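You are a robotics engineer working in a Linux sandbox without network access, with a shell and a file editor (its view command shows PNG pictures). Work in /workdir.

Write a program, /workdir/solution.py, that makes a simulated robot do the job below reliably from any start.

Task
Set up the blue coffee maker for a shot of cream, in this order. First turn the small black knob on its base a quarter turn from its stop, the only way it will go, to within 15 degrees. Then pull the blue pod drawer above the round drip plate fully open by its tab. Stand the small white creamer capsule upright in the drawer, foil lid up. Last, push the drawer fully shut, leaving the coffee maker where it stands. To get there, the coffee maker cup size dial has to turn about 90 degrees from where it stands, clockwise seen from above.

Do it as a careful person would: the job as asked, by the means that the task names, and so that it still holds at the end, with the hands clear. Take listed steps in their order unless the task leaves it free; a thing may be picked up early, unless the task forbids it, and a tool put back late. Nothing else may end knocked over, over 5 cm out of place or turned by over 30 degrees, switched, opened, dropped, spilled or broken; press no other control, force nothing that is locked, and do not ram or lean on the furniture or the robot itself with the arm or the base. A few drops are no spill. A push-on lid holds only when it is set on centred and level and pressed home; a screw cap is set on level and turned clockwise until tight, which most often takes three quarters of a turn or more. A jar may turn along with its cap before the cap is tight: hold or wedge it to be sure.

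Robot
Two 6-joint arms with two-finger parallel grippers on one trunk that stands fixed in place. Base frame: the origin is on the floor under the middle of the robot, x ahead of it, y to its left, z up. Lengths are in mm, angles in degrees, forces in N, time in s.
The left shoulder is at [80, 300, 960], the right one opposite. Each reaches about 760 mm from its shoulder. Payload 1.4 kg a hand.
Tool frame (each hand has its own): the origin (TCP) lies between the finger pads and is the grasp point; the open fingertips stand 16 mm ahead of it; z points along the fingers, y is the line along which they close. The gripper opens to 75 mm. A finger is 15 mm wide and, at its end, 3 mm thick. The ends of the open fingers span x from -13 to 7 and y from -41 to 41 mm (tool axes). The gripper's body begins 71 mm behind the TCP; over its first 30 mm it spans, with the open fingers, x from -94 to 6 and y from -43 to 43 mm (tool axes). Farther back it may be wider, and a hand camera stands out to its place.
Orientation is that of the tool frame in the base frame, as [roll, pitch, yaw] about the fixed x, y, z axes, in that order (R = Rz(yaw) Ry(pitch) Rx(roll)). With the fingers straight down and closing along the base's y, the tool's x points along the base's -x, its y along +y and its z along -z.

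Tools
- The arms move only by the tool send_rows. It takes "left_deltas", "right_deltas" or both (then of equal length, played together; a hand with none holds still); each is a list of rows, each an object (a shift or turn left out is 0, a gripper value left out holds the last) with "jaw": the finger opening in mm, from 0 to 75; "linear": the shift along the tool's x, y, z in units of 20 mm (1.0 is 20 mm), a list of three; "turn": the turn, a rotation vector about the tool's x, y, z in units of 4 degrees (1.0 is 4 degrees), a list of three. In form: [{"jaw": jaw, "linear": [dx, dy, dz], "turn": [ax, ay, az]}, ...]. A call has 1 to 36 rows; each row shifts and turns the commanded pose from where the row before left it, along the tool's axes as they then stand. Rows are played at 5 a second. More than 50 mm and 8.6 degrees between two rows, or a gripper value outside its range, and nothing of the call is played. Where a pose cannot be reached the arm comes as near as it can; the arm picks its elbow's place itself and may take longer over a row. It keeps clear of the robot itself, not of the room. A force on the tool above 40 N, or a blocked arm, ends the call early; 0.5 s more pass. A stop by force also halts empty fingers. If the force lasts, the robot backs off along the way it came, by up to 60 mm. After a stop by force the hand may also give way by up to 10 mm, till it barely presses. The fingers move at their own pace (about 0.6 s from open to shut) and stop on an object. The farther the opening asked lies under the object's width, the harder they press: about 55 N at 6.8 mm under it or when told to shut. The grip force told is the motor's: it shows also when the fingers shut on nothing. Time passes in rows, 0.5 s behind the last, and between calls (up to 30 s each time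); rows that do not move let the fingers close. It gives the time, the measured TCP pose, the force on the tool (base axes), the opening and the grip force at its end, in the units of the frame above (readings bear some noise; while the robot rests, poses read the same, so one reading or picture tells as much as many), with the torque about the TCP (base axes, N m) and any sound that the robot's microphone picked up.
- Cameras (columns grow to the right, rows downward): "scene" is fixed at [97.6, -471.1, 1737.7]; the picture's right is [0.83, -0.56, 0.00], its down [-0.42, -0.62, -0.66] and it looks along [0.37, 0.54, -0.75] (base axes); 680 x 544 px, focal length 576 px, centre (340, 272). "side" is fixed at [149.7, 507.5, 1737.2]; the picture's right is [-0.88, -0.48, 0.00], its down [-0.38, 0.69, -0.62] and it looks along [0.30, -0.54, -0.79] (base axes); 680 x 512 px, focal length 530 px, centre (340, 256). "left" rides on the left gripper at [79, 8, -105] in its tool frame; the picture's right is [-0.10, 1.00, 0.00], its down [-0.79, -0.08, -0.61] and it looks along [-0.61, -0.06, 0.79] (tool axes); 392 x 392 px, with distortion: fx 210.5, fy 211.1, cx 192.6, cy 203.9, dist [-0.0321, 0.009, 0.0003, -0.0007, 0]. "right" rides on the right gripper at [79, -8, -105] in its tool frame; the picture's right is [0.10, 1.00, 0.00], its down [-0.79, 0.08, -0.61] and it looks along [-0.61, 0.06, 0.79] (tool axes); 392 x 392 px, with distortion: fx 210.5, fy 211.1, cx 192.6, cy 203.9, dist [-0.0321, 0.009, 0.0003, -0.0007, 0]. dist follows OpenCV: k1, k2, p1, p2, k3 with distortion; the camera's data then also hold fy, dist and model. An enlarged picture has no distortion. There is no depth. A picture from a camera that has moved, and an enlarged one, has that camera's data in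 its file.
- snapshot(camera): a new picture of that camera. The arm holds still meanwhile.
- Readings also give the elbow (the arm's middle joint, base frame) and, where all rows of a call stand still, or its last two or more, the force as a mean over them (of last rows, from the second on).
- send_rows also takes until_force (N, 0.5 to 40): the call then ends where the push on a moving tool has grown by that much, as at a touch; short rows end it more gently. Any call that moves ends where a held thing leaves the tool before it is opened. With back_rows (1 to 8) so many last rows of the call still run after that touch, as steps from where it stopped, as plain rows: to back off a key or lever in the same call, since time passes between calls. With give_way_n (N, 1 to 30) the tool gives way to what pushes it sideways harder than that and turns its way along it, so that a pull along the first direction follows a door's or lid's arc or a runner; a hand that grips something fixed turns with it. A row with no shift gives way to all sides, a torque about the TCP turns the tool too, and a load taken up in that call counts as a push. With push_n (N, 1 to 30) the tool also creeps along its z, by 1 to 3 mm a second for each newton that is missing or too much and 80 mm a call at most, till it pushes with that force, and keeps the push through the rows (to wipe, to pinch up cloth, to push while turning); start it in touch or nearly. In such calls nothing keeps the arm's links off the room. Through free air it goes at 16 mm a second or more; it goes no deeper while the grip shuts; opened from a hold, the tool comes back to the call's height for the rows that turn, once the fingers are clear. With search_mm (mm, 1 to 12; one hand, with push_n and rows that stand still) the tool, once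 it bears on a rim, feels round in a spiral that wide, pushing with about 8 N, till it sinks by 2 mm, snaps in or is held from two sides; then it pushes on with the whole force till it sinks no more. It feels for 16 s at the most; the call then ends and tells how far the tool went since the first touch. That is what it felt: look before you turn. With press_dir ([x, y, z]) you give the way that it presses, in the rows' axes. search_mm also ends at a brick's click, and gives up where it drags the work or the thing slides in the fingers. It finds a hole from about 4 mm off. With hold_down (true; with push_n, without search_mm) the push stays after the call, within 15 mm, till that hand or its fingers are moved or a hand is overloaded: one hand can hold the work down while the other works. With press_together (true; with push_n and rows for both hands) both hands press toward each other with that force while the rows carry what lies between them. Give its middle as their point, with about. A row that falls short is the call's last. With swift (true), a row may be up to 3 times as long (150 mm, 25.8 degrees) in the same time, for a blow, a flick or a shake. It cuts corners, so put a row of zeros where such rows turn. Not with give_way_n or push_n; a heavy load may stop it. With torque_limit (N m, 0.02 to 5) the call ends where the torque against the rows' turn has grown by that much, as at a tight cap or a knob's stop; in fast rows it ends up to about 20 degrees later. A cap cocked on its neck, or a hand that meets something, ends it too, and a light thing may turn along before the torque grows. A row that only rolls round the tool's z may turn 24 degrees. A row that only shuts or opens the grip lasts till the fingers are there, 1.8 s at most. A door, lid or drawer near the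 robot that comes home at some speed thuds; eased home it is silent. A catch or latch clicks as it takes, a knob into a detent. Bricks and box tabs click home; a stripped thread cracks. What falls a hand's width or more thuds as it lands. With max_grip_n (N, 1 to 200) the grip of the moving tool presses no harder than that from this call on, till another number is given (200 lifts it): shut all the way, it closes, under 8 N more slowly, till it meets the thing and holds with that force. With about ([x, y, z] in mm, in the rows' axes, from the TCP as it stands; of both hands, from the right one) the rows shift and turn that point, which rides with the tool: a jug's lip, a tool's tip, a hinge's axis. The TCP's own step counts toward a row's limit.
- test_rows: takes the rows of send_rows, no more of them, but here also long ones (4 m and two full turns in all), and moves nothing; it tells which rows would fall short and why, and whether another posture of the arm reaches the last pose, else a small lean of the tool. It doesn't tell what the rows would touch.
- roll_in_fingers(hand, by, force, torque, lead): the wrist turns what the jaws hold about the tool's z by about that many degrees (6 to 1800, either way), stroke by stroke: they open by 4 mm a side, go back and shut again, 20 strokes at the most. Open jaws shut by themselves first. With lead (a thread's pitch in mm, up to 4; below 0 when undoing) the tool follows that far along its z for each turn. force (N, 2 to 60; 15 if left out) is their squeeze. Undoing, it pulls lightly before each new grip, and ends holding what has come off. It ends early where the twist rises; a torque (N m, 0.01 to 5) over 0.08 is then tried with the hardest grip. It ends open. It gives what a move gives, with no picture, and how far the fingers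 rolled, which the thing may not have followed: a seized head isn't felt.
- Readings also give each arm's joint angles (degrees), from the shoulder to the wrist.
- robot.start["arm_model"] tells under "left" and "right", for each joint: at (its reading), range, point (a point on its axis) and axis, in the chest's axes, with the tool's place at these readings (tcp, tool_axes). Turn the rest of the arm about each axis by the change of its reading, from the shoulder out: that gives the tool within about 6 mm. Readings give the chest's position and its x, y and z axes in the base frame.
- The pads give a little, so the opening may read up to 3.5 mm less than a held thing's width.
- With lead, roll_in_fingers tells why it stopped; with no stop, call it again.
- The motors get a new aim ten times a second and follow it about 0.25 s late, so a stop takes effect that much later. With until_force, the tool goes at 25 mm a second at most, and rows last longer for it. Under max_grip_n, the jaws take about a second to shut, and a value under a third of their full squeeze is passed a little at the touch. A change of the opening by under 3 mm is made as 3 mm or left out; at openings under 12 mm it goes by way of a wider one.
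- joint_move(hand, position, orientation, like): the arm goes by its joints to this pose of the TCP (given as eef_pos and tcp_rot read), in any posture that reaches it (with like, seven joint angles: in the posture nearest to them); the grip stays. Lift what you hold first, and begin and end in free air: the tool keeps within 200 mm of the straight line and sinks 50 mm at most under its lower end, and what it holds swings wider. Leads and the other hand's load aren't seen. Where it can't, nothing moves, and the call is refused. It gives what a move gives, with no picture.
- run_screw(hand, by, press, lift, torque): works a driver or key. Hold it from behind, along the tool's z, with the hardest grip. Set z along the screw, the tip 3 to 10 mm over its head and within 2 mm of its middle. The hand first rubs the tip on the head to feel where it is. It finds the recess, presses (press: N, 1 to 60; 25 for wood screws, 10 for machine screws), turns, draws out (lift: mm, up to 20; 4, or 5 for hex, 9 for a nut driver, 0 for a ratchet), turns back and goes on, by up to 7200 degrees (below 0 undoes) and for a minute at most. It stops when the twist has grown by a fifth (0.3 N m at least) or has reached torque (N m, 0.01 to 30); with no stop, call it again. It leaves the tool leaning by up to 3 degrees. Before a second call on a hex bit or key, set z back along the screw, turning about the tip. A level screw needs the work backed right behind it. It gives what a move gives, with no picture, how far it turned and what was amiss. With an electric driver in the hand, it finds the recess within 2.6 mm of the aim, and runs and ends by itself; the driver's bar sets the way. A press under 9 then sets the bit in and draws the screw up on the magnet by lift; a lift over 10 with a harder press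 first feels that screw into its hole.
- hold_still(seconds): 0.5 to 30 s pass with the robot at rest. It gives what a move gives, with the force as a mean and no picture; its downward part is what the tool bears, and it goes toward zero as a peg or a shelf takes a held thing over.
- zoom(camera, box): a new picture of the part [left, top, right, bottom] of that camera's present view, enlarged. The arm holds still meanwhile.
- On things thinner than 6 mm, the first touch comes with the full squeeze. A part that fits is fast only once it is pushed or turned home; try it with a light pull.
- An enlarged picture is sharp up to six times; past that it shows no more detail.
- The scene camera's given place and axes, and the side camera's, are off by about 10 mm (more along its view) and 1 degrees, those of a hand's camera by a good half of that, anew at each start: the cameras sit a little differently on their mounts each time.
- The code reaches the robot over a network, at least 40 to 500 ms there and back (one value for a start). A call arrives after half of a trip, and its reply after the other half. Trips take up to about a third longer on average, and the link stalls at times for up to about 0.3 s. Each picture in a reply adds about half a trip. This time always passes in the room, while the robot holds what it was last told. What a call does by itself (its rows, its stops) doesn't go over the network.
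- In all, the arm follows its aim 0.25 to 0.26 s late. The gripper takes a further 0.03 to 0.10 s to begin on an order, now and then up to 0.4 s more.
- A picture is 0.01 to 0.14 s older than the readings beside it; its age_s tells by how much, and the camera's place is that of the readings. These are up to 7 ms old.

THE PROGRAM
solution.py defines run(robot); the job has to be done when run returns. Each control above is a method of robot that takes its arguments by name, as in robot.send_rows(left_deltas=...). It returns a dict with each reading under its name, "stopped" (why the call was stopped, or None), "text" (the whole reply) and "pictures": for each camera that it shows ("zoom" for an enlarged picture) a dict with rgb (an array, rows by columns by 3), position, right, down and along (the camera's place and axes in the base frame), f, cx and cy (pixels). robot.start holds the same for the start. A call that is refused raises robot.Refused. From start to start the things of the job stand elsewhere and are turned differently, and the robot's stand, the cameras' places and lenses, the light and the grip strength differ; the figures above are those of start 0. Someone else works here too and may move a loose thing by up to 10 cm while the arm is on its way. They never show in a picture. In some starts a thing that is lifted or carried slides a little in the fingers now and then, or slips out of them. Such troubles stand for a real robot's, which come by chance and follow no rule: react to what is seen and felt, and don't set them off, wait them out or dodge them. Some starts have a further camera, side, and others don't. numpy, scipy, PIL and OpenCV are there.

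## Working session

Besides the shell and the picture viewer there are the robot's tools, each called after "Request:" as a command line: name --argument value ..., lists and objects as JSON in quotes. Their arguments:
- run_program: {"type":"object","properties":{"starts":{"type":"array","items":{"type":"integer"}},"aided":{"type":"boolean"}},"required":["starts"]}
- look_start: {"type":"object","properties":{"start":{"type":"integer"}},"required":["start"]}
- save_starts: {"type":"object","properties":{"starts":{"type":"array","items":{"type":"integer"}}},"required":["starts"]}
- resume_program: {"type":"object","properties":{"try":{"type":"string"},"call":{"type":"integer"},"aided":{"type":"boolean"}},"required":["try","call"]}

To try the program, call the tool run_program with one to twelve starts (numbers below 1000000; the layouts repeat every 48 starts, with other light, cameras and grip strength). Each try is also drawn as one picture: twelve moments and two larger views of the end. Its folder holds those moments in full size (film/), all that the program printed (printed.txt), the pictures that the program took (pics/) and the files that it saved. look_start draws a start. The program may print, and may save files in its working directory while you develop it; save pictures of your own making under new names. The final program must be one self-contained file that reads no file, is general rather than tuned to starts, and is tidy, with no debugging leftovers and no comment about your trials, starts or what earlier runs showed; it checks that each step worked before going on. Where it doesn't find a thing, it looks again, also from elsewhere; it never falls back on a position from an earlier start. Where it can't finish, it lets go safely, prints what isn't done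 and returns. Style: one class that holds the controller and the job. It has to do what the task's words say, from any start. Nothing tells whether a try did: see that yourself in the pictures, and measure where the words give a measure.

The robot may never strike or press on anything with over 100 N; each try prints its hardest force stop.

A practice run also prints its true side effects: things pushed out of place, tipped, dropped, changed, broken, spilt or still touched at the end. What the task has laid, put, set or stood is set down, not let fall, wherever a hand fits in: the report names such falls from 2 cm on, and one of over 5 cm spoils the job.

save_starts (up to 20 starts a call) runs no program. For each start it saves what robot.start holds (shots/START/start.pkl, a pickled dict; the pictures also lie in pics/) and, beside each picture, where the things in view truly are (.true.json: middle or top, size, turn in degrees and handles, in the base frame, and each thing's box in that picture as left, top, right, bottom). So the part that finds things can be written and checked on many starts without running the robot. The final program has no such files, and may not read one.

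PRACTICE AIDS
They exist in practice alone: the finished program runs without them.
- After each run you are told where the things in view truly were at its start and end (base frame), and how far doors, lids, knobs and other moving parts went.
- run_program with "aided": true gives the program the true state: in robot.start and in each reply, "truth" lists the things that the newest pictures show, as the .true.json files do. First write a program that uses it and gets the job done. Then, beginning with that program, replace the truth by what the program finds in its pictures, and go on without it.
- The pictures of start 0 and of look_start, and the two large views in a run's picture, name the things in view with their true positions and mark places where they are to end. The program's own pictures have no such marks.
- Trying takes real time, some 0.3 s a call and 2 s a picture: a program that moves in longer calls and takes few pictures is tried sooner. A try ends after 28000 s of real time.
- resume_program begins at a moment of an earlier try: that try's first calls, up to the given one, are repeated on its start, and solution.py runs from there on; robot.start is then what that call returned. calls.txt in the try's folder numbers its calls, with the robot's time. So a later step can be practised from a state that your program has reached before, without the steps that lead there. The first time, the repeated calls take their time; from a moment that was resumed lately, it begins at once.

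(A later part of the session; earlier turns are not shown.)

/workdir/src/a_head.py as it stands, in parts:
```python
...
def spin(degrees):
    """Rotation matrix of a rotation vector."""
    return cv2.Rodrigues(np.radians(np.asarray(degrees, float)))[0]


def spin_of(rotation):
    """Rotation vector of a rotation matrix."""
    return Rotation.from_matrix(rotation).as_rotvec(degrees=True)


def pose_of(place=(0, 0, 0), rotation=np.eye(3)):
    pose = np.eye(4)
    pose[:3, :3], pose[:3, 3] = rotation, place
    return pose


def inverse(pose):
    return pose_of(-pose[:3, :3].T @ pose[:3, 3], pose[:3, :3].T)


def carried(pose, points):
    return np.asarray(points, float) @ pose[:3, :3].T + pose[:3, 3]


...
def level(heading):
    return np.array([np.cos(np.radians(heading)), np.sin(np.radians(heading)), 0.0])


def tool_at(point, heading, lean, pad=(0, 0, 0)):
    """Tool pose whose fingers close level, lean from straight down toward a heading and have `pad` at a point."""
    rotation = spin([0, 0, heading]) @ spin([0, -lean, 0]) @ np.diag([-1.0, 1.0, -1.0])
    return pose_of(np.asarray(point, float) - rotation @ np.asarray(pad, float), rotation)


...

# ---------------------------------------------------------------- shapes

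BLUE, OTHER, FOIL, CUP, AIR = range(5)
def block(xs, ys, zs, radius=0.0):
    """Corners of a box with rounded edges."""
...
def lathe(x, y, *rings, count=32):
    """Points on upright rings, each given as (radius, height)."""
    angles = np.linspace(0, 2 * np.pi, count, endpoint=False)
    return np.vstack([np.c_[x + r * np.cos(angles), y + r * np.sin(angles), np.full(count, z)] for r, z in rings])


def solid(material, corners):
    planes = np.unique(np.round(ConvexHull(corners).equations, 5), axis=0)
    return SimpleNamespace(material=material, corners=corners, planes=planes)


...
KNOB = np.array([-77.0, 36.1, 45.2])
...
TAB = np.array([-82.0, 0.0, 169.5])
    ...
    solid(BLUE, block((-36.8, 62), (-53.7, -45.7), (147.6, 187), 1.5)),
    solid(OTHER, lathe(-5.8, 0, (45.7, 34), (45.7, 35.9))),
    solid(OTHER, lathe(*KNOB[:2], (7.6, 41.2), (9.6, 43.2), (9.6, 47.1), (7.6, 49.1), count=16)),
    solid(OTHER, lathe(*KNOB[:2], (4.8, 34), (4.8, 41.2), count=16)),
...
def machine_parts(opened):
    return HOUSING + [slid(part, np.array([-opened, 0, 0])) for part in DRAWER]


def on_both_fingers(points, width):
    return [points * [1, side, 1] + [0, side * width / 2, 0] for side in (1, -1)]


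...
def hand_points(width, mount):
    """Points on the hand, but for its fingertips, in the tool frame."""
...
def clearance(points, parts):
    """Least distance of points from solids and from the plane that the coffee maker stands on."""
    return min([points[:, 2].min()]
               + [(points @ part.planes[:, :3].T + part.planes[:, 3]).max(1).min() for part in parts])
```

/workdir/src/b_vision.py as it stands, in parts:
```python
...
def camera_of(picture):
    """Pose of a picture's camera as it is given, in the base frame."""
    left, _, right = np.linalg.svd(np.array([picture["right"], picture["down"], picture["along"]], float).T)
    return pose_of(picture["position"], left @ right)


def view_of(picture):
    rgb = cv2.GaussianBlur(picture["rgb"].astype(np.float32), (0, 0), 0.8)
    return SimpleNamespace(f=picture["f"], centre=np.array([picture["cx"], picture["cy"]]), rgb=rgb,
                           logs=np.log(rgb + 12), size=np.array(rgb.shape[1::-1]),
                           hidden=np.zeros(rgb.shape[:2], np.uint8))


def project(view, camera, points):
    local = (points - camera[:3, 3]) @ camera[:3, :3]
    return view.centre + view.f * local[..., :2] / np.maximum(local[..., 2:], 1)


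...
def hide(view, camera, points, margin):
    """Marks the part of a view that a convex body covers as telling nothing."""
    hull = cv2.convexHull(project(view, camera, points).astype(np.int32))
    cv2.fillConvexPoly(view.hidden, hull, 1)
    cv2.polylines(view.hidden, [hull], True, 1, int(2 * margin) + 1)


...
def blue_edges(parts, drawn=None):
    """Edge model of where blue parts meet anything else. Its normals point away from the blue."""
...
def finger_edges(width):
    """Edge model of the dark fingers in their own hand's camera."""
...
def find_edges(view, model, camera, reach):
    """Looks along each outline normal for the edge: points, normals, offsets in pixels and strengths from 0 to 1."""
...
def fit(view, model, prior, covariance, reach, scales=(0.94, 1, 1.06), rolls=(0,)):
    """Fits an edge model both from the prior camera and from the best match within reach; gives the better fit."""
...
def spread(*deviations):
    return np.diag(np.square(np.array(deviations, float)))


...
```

View /workdir/pics/m.png

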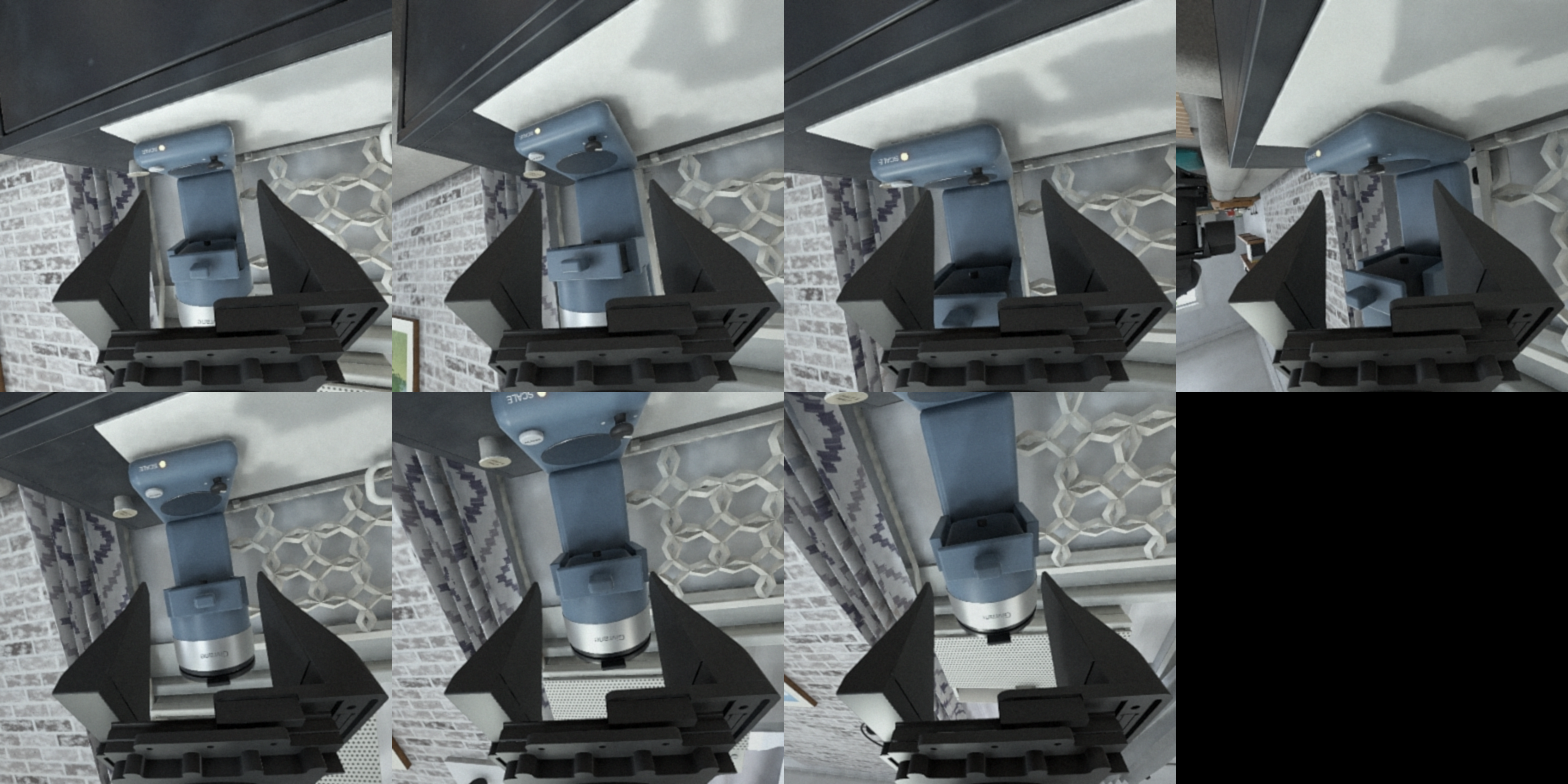

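```bash
cd /workdir && cat > dev.py <<'EOF'
exec(open('/workdir/src/a_head.py').read()+open('/workdir/src/b_vision.py').read())
import pickle,json,glob,time,sys
np.set_printoptions(precision=1,suppress=True,linewidth=170)
def truth_of(s):
    T={}
    for f in glob.glob(f'/workdir/shots/{s%48}/pics/*.true.json'):
        for t in json.load(open(f))['things']: T[t['name']]=t
    R=spin([0,0,-7]); M=pose_of(np.array(T['coffee maker cup size dial']['centre'])-R@[-77,36,44],R)
    return M,T
def overlay(view,model,camera,scale=1,extra=None):
    im=np.clip(view.rgb,0,255).astype(np.uint8)[...,::-1].copy()
    im[view.hidden>0]=im[view.hidden>0]*0.7+np.array([0,0,50])
    im=cv2.resize(im,None,fx=scale,fy=scale,interpolation=cv2.INTER_CUBIC)
    p,n,o,s=find_edges(view,model,camera,3)
    for q,oo,ss in zip(project(view,camera,p),o,s):
        c=(0,255,0) if ss>0.5 and abs(oo)<1.6 else (0,0,255)
        cv2.circle(im,tuple(int(x) for x in (q+0.5)*scale),1,c,-1)
    return im
def montage(ims,cols,out):
    H=max(i.shape[0] for i in ims);W=max(i.shape[1] for i in ims)
    M=np.zeros((H*((len(ims)+cols-1)//cols),W*cols,3),np.uint8)
    for k,i in enumerate(ims): M[k//cols*H:k//cols*H+i.shape[0],k%cols*W:k%cols*W+i.shape[1]]=i
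    cv2.imwrite(out,M)
EOF
cat > t9.py <<'EOF'
exec(open('dev.py').read())
ims=[]
for run in (0,26):
    st=pickle.load(open(f'shots/{run}/start.pkl','rb'))
    L=pickle.load(open(f'runs/006_start{run}/log.pkl','rb'))
    k=0
    for t,c,r in L:
        if t not in('tips','full'): continue
        p=r['pictures']['zoom']; w=(75,45,10)[k//2%3]; k+=1
        read=pose_of(st[c+'_eef_pos'],Rotation.from_euler('xyz',st[c+'_tcp_rot'],degrees=True).as_matrix())
        mount=inverse(read)@camera_of(st['pictures'][c])
        v=view_of(p); m=finger_edges(w); t0=time.time()
        f=fit(v,m,mount,spread(6,6,6,.6,.6,.6),0.14*v.f,scales=(0.88,0.94,1,1.06,1.12))
        print(run,c,t,w,'q%.2f'%f.quality,f.count,'mount',mount[:3,3],f.camera[:3,3],'tcp in cam',inverse(f.camera)[:3,3],spin_of(f.camera[:3,:3]@mount[:3,:3].T),'%.1fs'%(time.time()-t0))
        if t=='tips': ims.append(overlay(v,m,f.camera))
montage(ims,6,'pics/m.png')
EOF
python3 t9.py
```

```text
0 left full 75 q0.98 104 mount [  77.1    8.5 -105.2] [  80.1   11.9 -106.1] tcp in cam [ -4.5  -0.8 133.4] [-0.1  0.1 -0.1] 0.1s
0 left tips 75 q0.96 80 mount [  77.1    8.5 -105.2] [  80.    11.8 -106.6] tcp in cam [ -4.4  -0.9 133.8] [-0.1  0.2 -0.2] 0.1s
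0 left full 45 q0.95 104 mount [  77.1    8.5 -105.2] [  79.7   11.9 -105.1] tcp in cam [ -4.5  -0.4 132.3] [-0.1  0.1 -0.1] 0.1s
0 left tips 45 q0.94 93 mount [  77.1    8.5 -105.2] [  79.9   11.4 -106.5] tcp in cam [ -4.3  -0.8 133.6] [-0.2  0.3 -0.3] 0.1s
0 left full 10 q0.93 104 mount [  77.1    8.5 -105.2] [  78.7   11.5 -103.9] tcp in cam [ -4.3  -0.5 130.8] [-0.3  0.1 -0.1] 0.1s
0 left tips 10 q0.90 103 mount [  77.1    8.5 -105.2] [  79.6   11.  -105.9] tcp in cam [ -4.3  -0.7 132.9] [-0.4  0.3 -0.2] 0.1s
0 right full 75 q0.91 104 mount [  79.7   -7.4 -105.1] [  86.4   -9.2 -109.6] tcp in cam [  0.3   1.8 139.9] [-0.3  0.1  0.1] 0.1s
0 right tips 75 q0.92 83 mount [  79.7   -7.4 -105.1] [  86.6   -9.4 -110.4] tcp in cam [  0.5   1.6 140.6] [-0.2  0.2  0. ] 0.1s
0 right full 45 q0.88 104 mount [  79.7   -7.4 -105.1] [  85.9   -9.4 -108.8] tcp in cam [  0.5   1.9 138.9] [-0.3  0.1  0.1] 0.1s
0 right tips 45 q0.88 96 mount [  79.7   -7.4 -105.1] [  86.5  -10.1 -110.3] tcp in cam [  0.7   1.6 140.5] [-0.4  0.1 -0.1] 0.1s
0 right full 10 q0.86 104 mount [  79.7   -7.4 -105.1] [  83.2   -9.4 -104.8] tcp in cam [  0.6   2.3 134.1] [-0.2  0.2 -0.1] 0.1s
0 right tips 10 q0.87 104 mount [  79.7   -7.4 -105.1] [  84.7  -10.3 -107.8] tcp in cam [  0.7   2.  137.4] [-0.4  0.3 -0.3] 0.1s
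26 left full 75 q0.96 104 mount [  80.8    7.3 -105.2] [  81.6    7.4 -112.6] tcp in cam [  0.6  -4.2 139.2] [-0.2 -0.1  0.2] 0.1s
26 left tips 75 q0.95 83 mount [  80.8    7.3 -105.2] [  81.9    7.6 -113.5] tcp in cam [  0.7  -4.5 140.1] [-0.2 -0.1  0.4] 0.1s
26 left full 45 q0.93 104 mount [  80.8    7.3 -105.2] [  81.4    7.6 -111.8] tcp in cam [  0.4  -4.  138.4] [-0.2 -0.1  0.2] 0.1s
26 left tips 45 q0.95 96 mount [  80.8    7.3 -105.2] [  81.9    8.3 -113.3] tcp in cam [  0.5  -4.4 140. ] [-0.  -0.1  0.5] 0.1s
26 left full 10 q0.89 104 mount [  80.8    7.3 -105.2] [  79.1    7.8 -108.2] tcp in cam [  0.2  -3.4 134.2] [-0.1 -0.1  0.3] 0.1s
26 left tips 10 q0.91 104 mount [  80.8    7.3 -105.2] [  80.9    8.6 -111.6] tcp in cam [  0.3  -4.1 138.1] [-0.  -0.1  0.6] 0.1s
26 right full 75 q0.97 104 mount [  78.9   -8.2 -105.2] [  85.3  -11.6 -110.1] tcp in cam [  3.3   0.5 139.7] [ 0.  -0.1 -0. ] 0.1s
26 right tips 75 q0.99 83 mount [  78.9   -8.2 -105.2] [  85.4  -11.8 -110.7] tcp in cam [  3.6   0.3 140.2] [ 0.1 -0.1 -0.1] 0.1s
26 right full 45 q0.92 104 mount [  78.9   -8.2 -105.2] [  85.   -11.5 -109.4] tcp in cam [  3.3   0.8 139. ] [-0.  -0.1  0. ] 0.1s
26 right tips 45 q0.89 96 mount [  78.9   -8.2 -105.2] [  85.5  -11.9 -110.2] tcp in cam [  3.6   0.5 139.9] [ 0.  -0.2 -0.1] 0.1s
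26 right full 10 q0.93 104 mount [  78.9   -8.2 -105.2] [  82.7  -11.1 -106.3] tcp in cam [  3.4   1.1 135.1] [0.1 0.  0. ] 0.1s
26 right tips 10 q0.94 104 mount [  78.9   -8.2 -105.2] [  84.5  -11.4 -108.7] tcp in cam [  3.6   0.7 138.1] [ 0.2 -0.2  0.1] 0.1s
```

```bash
cd /workdir && cat > t10.py <<'EOF'
exec(open('dev.py').read())
ims=[]
st=pickle.load(open('shots/5/start.pkl','rb')); M,T=truth_of(5)
L=pickle.load(open('runs/004_start5/log.pkl','rb'))
read=pose_of(st['left_eef_pos'],Rotation.from_euler('xyz',st['left_tcp_rot'],degrees=True).as_matrix())
given=inverse(read)@camera_of(st['pictures']['left'])
FINGER_BULK=np.vstack([FINGER_OUTLINE,[[-70,0,-45],[-70,25,-55],[7,0,-60],[7,28,-60]]])
for t,c,r in L:
    if c!='left' or 'zoom' not in r['pictures']: continue
    p=r['pictures']['zoom']; v=view_of(p)
    f=fit(v,finger_edges(75),given,spread(8,8,8,.6,.6,.6),0.14*v.f,scales=(0.88,0.94,1,1.06,1.12)); mount=f.camera
    for b in on_both_fingers(FINGER_BULK,75)+[block((-94,7),(-65,65),(-75,-56))]: hide(v,mount,b,4)
    prior=inverse(M)@camera_of(p); m=blue_edges(machine_parts(0)); t0=time.time()
    g=fit(v,m,prior,spread(25,25,25,4,4,4),40,scales=(0.88,0.94,1,1.06,1.12),rolls=(-4,0,4))
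    tool=g.camera@inverse(mount); rd=prior@inverse(given)
    cov=np.linalg.inv(g.information+1e-6*np.eye(6)); 
    print('fq%.2f'%f.quality,mount[:3,3],'q%.2f'%g.quality,g.count,'tool-read',(tool-rd)[:3,3],spin_of(tool[:3,:3]@rd[:3,:3].T),'sd',np.sqrt(np.diag(cov)),'%.1fs'%(time.time()-t0))
    ims.append(overlay(v,m,g.camera))
montage(ims,4,'pics/m.png')
EOF
python3 t10.py
```

```text
fq0.99 [  82.7    1.9 -102.7] q0.55 158 tool-read [ 0.2  3.8 -2.5] [ 3.7  2.3 -0.9] sd [2.8 1.  1.  0.6 1.1 0.7] 0.3s
fq0.95 [  82.9    1.8 -103.2] q0.62 155 tool-read [-0.2 -1.6 -6.6] [ 3.3  1.  -0.6] sd [2.3 0.9 1.3 0.6 1.2 0.6] 0.3s
fq0.93 [  82.7    2.  -102.7] q0.49 153 tool-read [-2.   1.8 -5. ] [3.9 2.2 0.4] sd [2.1 1.2 0.8 0.7 0.9 0.7] 0.3s
fq0.86 [  82.6    2.  -102.7] q0.53 152 tool-read [ 0.5 -4.  -5.9] [3.6 0.9 0.2] sd [1.5 1.5 0.7 0.7 0.7 0.7] 0.3s
fq0.99 [  82.8    2.  -102.8] q0.70 196 tool-read [-2.1  2.6 -5.1] [ 4.3  1.5 -0.3] sd [1.1 0.8 0.6 0.5 1.1 0.6] 0.3s
fq0.98 [  82.6    1.9 -102.5] q0.56 216 tool-read [-2.1 -1.  -6.2] [4.3 2.  0.2] sd [1.1 0.6 0.4 0.4 0.7 0.5] 0.3s
fq0.98 [  82.7    1.9 -102.7] q0.54 146 tool-read [-0.9 -3.  -8.6] [3.  2.2 1.9] sd [1.4 1.8 1.4 0.8 1.  1.1] 0.3s
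```

View /workdir/pics/m.png

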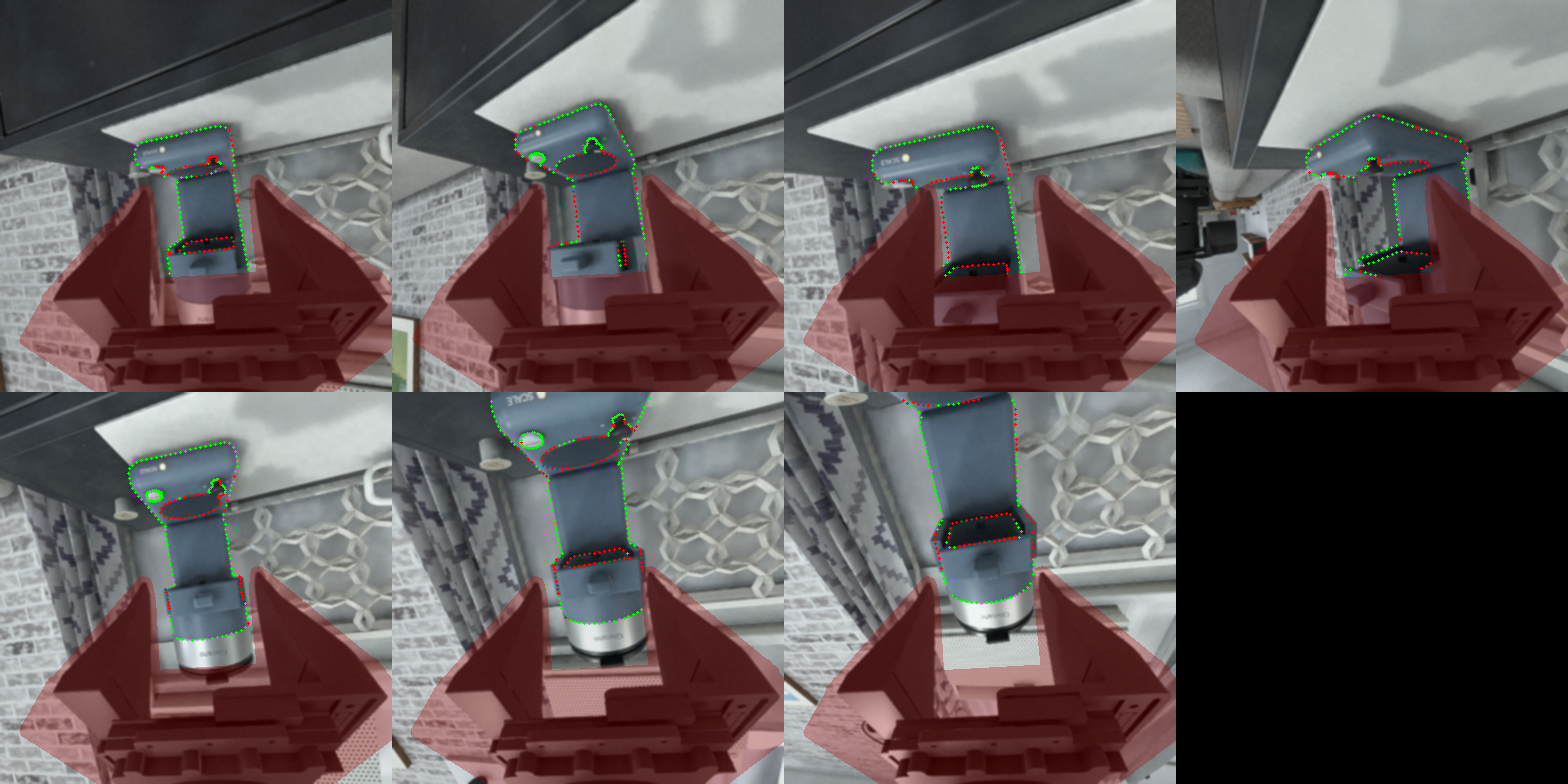

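```bash
cd /workdir && python3 - <<'EOF'
import re
s=open('src/a_head.py').read()
s=s.replace("    solid(OTHER, lathe(-5.8, 0, (45.7, 34), (45.7, 35.9))),\n","")
s=s.replace('''# ---------------------------------------------------------------- shapes
''','''# ---------------------------------------------------------------- arms

MOVING = [0, 1, 3, 4, 5, 6]
LEAST_ELBOW = 24.0


def read_pose(reading, hand):
    return pose_of(reading[hand + "_eef_pos"],
                   Rotation.from_euler("xyz", reading[hand + "_tcp_rot"], degrees=True).as_matrix())


def chain_of(start, hand):
    """The joint axes of an arm in the base frame, at the readings of the start."""
    model = start["arm_model"][hand]
    chest = pose_of(start["chest position"], np.array(start["chest axes"], float).T)
    at, limits, points, axes = (np.array(model[key], float)[MOVING] for key in ("at", "range", "point", "axis"))
    limits[2, 0] = LEAST_ELBOW
    tool = chest @ pose_of(model["tcp"], Rotation.from_matrix(np.array(model["tool_axes"]).T).as_matrix())
    return SimpleNamespace(at=at, limits=limits, points=carried(chest, points), axes=axes @ chest[:3, :3].T, tool=tool)


def forward(chain, joints):
    """Tool pose, and its shift and turn for each degree of each joint."""
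    pose, points, axes = np.eye(4), [], []
    for point, axis, angle in zip(chain.points, chain.axes, joints - chain.at):
        points.append(carried(pose, point))
        axes.append(pose[:3, :3] @ axis)
        turn = spin(axis * angle)
        pose = pose @ pose_of(point - turn @ point, turn)
    tool = pose @ chain.tool
    return tool, np.c_[np.radians(np.cross(axes, tool[:3, 3] - points)), axes].T


def solve(chain, target, joints):
    """Joint angles near the given ones that bring the tool to a pose, and how far they miss it."""
    weights = np.array([1, 1, 1, 3, 3, 3.0])
    for _ in range(30):
        tool, slopes = forward(chain, joints)
        miss = weights * np.r_[target[:3, 3] - tool[:3, 3], spin_of(target[:3, :3] @ tool[:3, :3].T)]
        if np.linalg.norm(miss) < 0.02:
            break
        slopes = slopes * weights[:, None]
        step = np.linalg.solve(slopes.T @ slopes + 0.01 * np.eye(6), slopes.T @ miss)
        joints = joints + step * min(1, 20 / np.abs(step).max())
        joints[2] = max(joints[2], LEAST_ELBOW - 8)
    return joints, np.linalg.norm(miss)


# ---------------------------------------------------------------- shapes
''')
open('src/a_head.py','w').write(s)
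EOF
cat > t11.py <<'EOF'
exec(open('dev.py').read())
st=pickle.load(open('shots/0/start.pkl','rb'))
ch={h:chain_of(st,h) for h in('left','right')}
mount={h:inverse(read_pose(st,h))@camera_of(st['pictures'][h]) for h in ch}
Ms=[pose_of([x,y,953],spin([0,0,-7])) for x,y in((641,104),(641,-46),(691,4),(741,104),(741,-46))]
def slack(h,M,p):
    q,m=solve(ch[h],M@p,ch[h].at+[0,10,-30,-20,0,0])
    return -99 if m>1 else min((q-ch[h].limits[:,0]).min(),(ch[h].limits[:,1]-q).min())
def table(name,h,f,leans,heads,width,parts,Ms=Ms):
    print(name,'clearance | slack per layout')
    print('   ',''.join('%4d'%a for a in heads))
    for l in leans:
        print('%3d'%l,''.join('%4d'%clearance(carried(f(a,l),hand_points(width,mount[h])),parts) for a in heads),'|',' |'.join(''.join('%4d'%slack(h,M,f(a,l)) for a in heads[::2]) for M in Ms))
if __name__=='__main__':
    table('dial','left',lambda a,l:tool_at(KNOB,a,l,(2.5,0,8)),(50,55,60,65,70),range(10,-81,-10),32,machine_parts(0))
    table('tab','left',lambda a,l:tool_at(TAB,a,l,(0,0,7)),(50,60,70,80,90),range(0,-41,-10),40,machine_parts(0))
    table('tabopen','left',lambda a,l:tool_at(TAB-[95,0,0],a,l,(0,0,7)),(50,60,70,80,90),range(0,-41,-10),40,machine_parts(95))
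    table('place','left',lambda a,l:tool_at([-104,0,181],a,l,(0,0,6)),(45,50,55,60,65,70,75),range(0,-41,-10),46,machine_parts(95)[:-1])
    table('stage','left',lambda a,l:tool_at([-140,-105,20],a,l,(0,0,6)),(35,40,45,50,55,60),range(-10,-71,-10),60,machine_parts(95))
EOF
python3 t11.py
```

```text
dial clearance | slack per layout
      10   0 -10 -20 -30 -40 -50 -60 -70 -80
 50   -6  -5  -5  -5  -1  -3  -5  -5  -6  -9 |   56  60  56  43   7 |  18  34  36  26 -99 |   8  24  22 -99 -99 |   5  14 -99 -99 -99 | -99 -99 -99 -99 -99
 55   -6  -6  -1  -1   1   0   0  -2  -2  -5 |   64  68  64  49  19 |  32  45  47  38   9 |  26  37  36  19 -99 |  25  30  21 -99 -99 | -99 -99 -99 -99 -99
 60   -3   0   0   3   5   5   3   1   0  -1 |   66  75  65  45  28 |  42  54  56  48  24 |  38  48  46  33 -99 |  38  42  34  -2 -99 | -99   4   2 -99 -99
 65    1   3   5   6   6   6   6   6   6   3 |   64  68  63  42  26 |  50  62  64  56  35 |  47  56  55  42   0 |  47  51  44  20 -99 |  -4  24  23 -99 -99
 70   -6  -6  -6  -6  -6  -6  -6  -6  -6  -6 |   63  62  61  39  22 |  47  69  70  55  34 |  55  63  62  48  19 |  55  59  52  32 -99 |  19  35  35  17 -99
tab clearance | slack per layout
       0 -10 -20 -30 -40
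 50    3   0  -3  -7 -12 |   14  17  -7 | -99 -99 -99 | -99 -99 -99 | -99 -99 -99 | -99 -99 -99
 60    5   5   4   3   1 |   43  44  35 | -99   9   4 | -99 -99 -99 | -99 -99 -99 | -99 -99 -99
 70   18  18  16  13  10 |   61  62  54 |  29  40  38 |  25  33  26 |  27  27   6 | -99 -99 -99
 80   18  19  18  20  14 |   69  74  51 |  49  57  56 |  46  52  47 |  48  48  36 |   2  20  10
 90   18  18  18  20  14 |   61  61  49 |  51  64  64 |  59  65  60 |  61  61  48 |  30  39  34
tabopen clearance | slack per layout
       0 -10 -20 -30 -40
 50   18  18  19  19  12 |   37  40  34 |   2  23  24 |   4  19  13 |  14  16 -99 | -99 -99 -99
 60   18  18  18  20  14 |   55  57  52 |  36  48  49 |  38  45  42 |  43  44  34 | -99  11   5
 70   18  18  18  20  14 |   65  67  55 |  48  65  66 |  57  63  61 |  61  62  52 |  31  41  38
 80   18  19  18  20  14 |   57  55  52 |  44  71  71 |  54  73  65 |  71  74  49 |  50  58  56
 90   18  18  18  20  14 |   46  44  48 |  42  60  60 |  53  61  61 |  61  61  48 |  52  64  64
place clearance | slack per layout
       0 -10 -20 -30 -40
 45    8   3   0  -2  -3 |  -99  -7 -99 | -99 -99 -99 | -99 -99 -99 | -99 -99 -99 | -99 -99 -99
 50    8   6   4   2   0 |   20  23   9 | -99 -99 -99 | -99 -99 -99 | -99 -99 -99 | -99 -99 -99
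 55   16  12  10   8   5 |   34  36  27 | -99 -99 -99 | -99 -99 -99 | -99 -99 -99 | -99 -99 -99
 60   14  10   9   6   5 |   45  47  39 | -99  16  14 | -99   3 -99 | -99 -99 -99 | -99 -99 -99
 65   10   6   6   3   2 |   55  57  49 |  18  32  31 |  15  25  17 |  18  19 -99 | -99 -99 -99
 70    5   2   2   1   0 |   63  65  54 |  32  43  42 |  30  38  32 |  33  33  18 | -99 -99 -99
 75    0   0  -1  -1  -1 |   68  72  53 |  43  53  52 |  41  48  43 |  44  44  32 | -99  12   0
stage clearance | slack per layout
     -10 -20 -30 -40 -50 -60 -70
 35   22  17   9   0  -1  -5 -10 |   41  43  38  25 | -99 -99 -99 -99 | -99 -99 -99 -99 | -99 -99 -99 -99 | -99 -99 -99 -99
 40   20  20  11   3  -1  -8 -12 |   50  53  47  34 | -99 -99 -99 -99 | -99 -99 -99 -99 |   2   4 -99 -99 | -99 -99 -99 -99
 45   18  20  13   6  -2  -4 -10 |   59  62  57  42 |  -2  19  18 -99 |   5  17  10 -99 |  25  26  11 -99 | -99 -99 -99 -99
 50   16  16  18   7  -3  -3 -13 |   68  70  66  50 |  22  34  33  18 |  25  33  28  -3 |  38  39  28 -99 | -99 -99 -99 -99
 55    6   6   6   6  -6  -6 -12 |   70  73  63  46 |  34  45  44  31 |  38  44  39  20 |  48  49  39   6 | -99 -99 -99 -99
 60   -7  -7  -7  -7  -7  -7  -7 |   68  66  61  42 |  44  54  53  41 |  47  53  49  32 |  56  57  48  22 | -99  14   3 -99
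```

```bash
cd /workdir && cat > t12.py <<'EOF'
exec(open('t11.py').read().split("if __name__")[0])
for s in range(40):
    M,T=truth_of(s); cup=carried(inverse(M),T['plain creamer cup']['centre'])
    out=''
    for h,heads,op in(('left',range(0,-61,-10),95),('right',range(-20,61,10),0)):
        best=max((min(clearance(carried(p,hand_points(60,mount[h])),machine_parts(op))*2,slack(h,M,p)),a,l) for a in heads for l in (35,45,50,55) for p in [tool_at([cup[0],cup[1],20],a,l,(0,0,6))])
        out+=' %s %3d %3d %d'%(h,*best)
    print('%2d'%s,M[:2,3].round(),cup[:2].round(),out,end='\n' if s%2 else '   |  ')
EOF
python3 t12.py
```

```text
 0 [641.   4.] [   6. -145.]  left -99   0 55 right  35  40 50   |   1 [691.  54.] [ -80. -169.]  left  10 -30 55 right  44  30 45
 2 [691.  54.] [ -17. -118.]  left -99   0 55 right   9  30 50   |   3 [641.   4.] [-132. -120.]  left  39 -20 50 right  59  50 45
 4 [641.   4.] [ -10. -164.]  left -99   0 55 right  43  20 45   |   5 [691.  54.] [  13. -107.]  left -99   0 55 right -99  60 55
 6 [641.  54.] [  42. -141.]  left -99   0 55 right  14  30 50   |   7 [691.  54.] [ -69. -148.]  left  11 -30 55 right  35  30 45
 8 [691.   4.] [ -70. -159.]  left -99   0 55 right  45  20 45   |   9 [691.   4.] [ -60. -139.]  left -99   0 55 right  37  20 45
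10 [641.   4.] [ -64. -137.]  left  12 -20 55 right  57  30 45   |  11 [741.   4.] [ -22. -133.]  left -99   0 55 right   8  30 55
12 [691.   4.] [ -45. -130.]  left -99   0 55 right  35  40 50   |  13 [641.   4.] [  60. -147.]  left -99   0 55 right  14  20 50
14 [691.  54.] [ -45. -162.]  left -99   0 55 right  35  40 50   |  15 [741.   4.] [ -24. -125.]  left -99   0 55 right   8  20 55
16 [741. 104.] [ -81. -129.]  left  12 -20 55 right   8  50 55   |  17 [641.   4.] [  31. -117.]  left -99   0 55 right  26  20 50
18 [641.   4.] [   3. -156.]  left -99   0 55 right  36  20 45   |  19 [691.  54.] [-120. -129.]  left  33 -30 50 right  50  30 45
20 [691. 104.] [ -63. -156.]  left  12 -10 55 right  35  40 50   |  21 [641.   4.] [  56. -151.]  left -99   0 55 right  19  20 50
22 [641. 104.] [ -99. -157.]  left  40 -30 45 right  57  40 45   |  23 [641.  54.] [ -69. -125.]  left  26 -10 50 right  50  30 45
24 [641.   4.] [-106. -135.]  left  29 -30 50 right  59  50 45   |  25 [741.  54.] [ -39. -169.]  left -99   0 55 right   8  40 55
26 [741.  54.] [-132.  -98.]  left  20 -30 50 right  35  40 50   |  27 [691.  54.] [  32. -159.]  left -99   0 55 right   5  20 55
28 [691. -46.] [ -44. -166.]  left -99   0 55 right  40  20 45   |  29 [641.   4.] [  29. -134.]  left -99   0 55 right  31  20 50
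30 [641. 104.] [  21. -121.]  left   4 -10 55 right   8  50 55   |  31 [641. 104.] [   7. -118.]  left  12 -10 55 right  14  30 50
32 [741.  54.] [ -27. -137.]  left -99   0 55 right  -4  30 55   |  33 [691.  54.] [  49. -146.]  left -99   0 55 right -99  60 55
34 [691.  54.] [  34. -154.]  left -99   0 55 right  -5  20 55   |  35 [691.  54.] [-128. -172.]  left  24 -30 50 right  59  40 45
36 [691. 104.] [ -39. -125.]  left  12 -10 55 right  11  30 50   |  37 [691.   4.] [-104. -182.]  left -99   0 55 right  59  30 45
38 [641.  54.] [  -9. -148.]  left -99   0 55 right  35  50 50   |  39 [741.  54.] [ -87. -165.]  left -99   0 55 right  35  30 50
```

```bash
cd /workdir && cat > t13.py <<'EOF'
exec(open('t11.py').read().split("if __name__")[0])
h='right'
nom=mount[h].copy(); nom[:3,3]=[79.2,-7.8,-105.1]
for pad in((0,0,6),(2,0,10),(3,0,11)):
    print(pad,[ (l,round(carried(tool_at([0,0,20.3],20,l,pad),hand_points(60,nom))[:,2].min()+3,1)) for l in (50,53,55,57,59,61)])
for s in (5,33,32,34,27,11,15,25,30,2,16):
    M,T=truth_of(s); cup=carried(inverse(M),T['plain creamer cup']['centre']); out=''
    for pad in((0,0,6),(2,0,10)):
      for l in (55,57,59):
        def reach(a):
            for d in range(-30,40,2):
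                p=tool_at([cup[0],cup[1],20.3]+d*level(a),a,l,pad)
                if slack(h,M,p)<0: return d-2
            return 40
        best=max((reach(a),a) for a in (20,25,30,35,40))
        out+='  l%d %3d@%d'%(l,*best)
      out+=' |'
    print('%2d'%s,cup[:2].round(),out)
EOF
python3 t13.py
```

```text
(0, 0, 6) [(50, np.float64(21.3)), (53, np.float64(13.7)), (55, np.float64(8.1)), (57, np.float64(2.4)), (59, np.float64(-3.2)), (61, np.float64(-8.8))]
(2, 0, 10) [(50, np.float64(25.4)), (53, np.float64(17.7)), (55, np.float64(12.0)), (57, np.float64(6.3)), (59, np.float64(0.5)), (61, np.float64(-5.1))]
(3, 0, 11) [(50, np.float64(26.8)), (53, np.float64(19.1)), (55, np.float64(13.4)), (57, np.float64(7.6)), (59, np.float64(1.9)), (61, np.float64(-3.8))]
 5 [  13. -107.]   l55  -4@30  l57   4@35  l59  12@35 |  l55  -4@35  l57   6@30  l59  14@30 |
33 [  49. -146.]   l55 -20@30  l57 -10@25  l59  -2@25 |  l55 -18@25  l57 -10@25  l59  -2@30 |
32 [ -27. -137.]   l55  -2@30  l57   6@30  l59  14@30 |  l55  -2@30  l57   8@25  l59  16@30 |
34 [  34. -154.]   l55  -2@25  l57   6@30  l59  14@30 |  l55  -2@30  l57   6@30  l59  16@25 |
27 [  32. -159.]   l55   2@25  l57  10@30  l59  18@30 |  l55   2@30  l57  12@25  l59  20@25 |
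11 [ -22. -133.]   l55   6@30  l57  16@20  l59  24@25 |  l55   8@20  l57  16@25  l59  24@25 |
15 [ -24. -125.]   l55   6@25  l57  14@25  l59  22@30 |  l55   6@25  l57  14@30  l59  24@25 |
25 [ -39. -169.]   l55  22@30  l57  30@30  l59  40@30 |  l55  22@30  l57  32@25  l59  40@35 |
30 [  21. -121.]   l55  22@35  l57  30@40  l59  40@40 |  l55  22@40  l57  32@35  l59  40@40 |
 2 [ -17. -118.]   l55  28@30  l57  36@30  l59  40@40 |  l55  28@30  l57  36@35  l59  40@40 |
16 [ -81. -129.]   l55  22@35  l57  30@40  l59  40@40 |  l55  22@40  l57  32@35  l59  40@40 |
```

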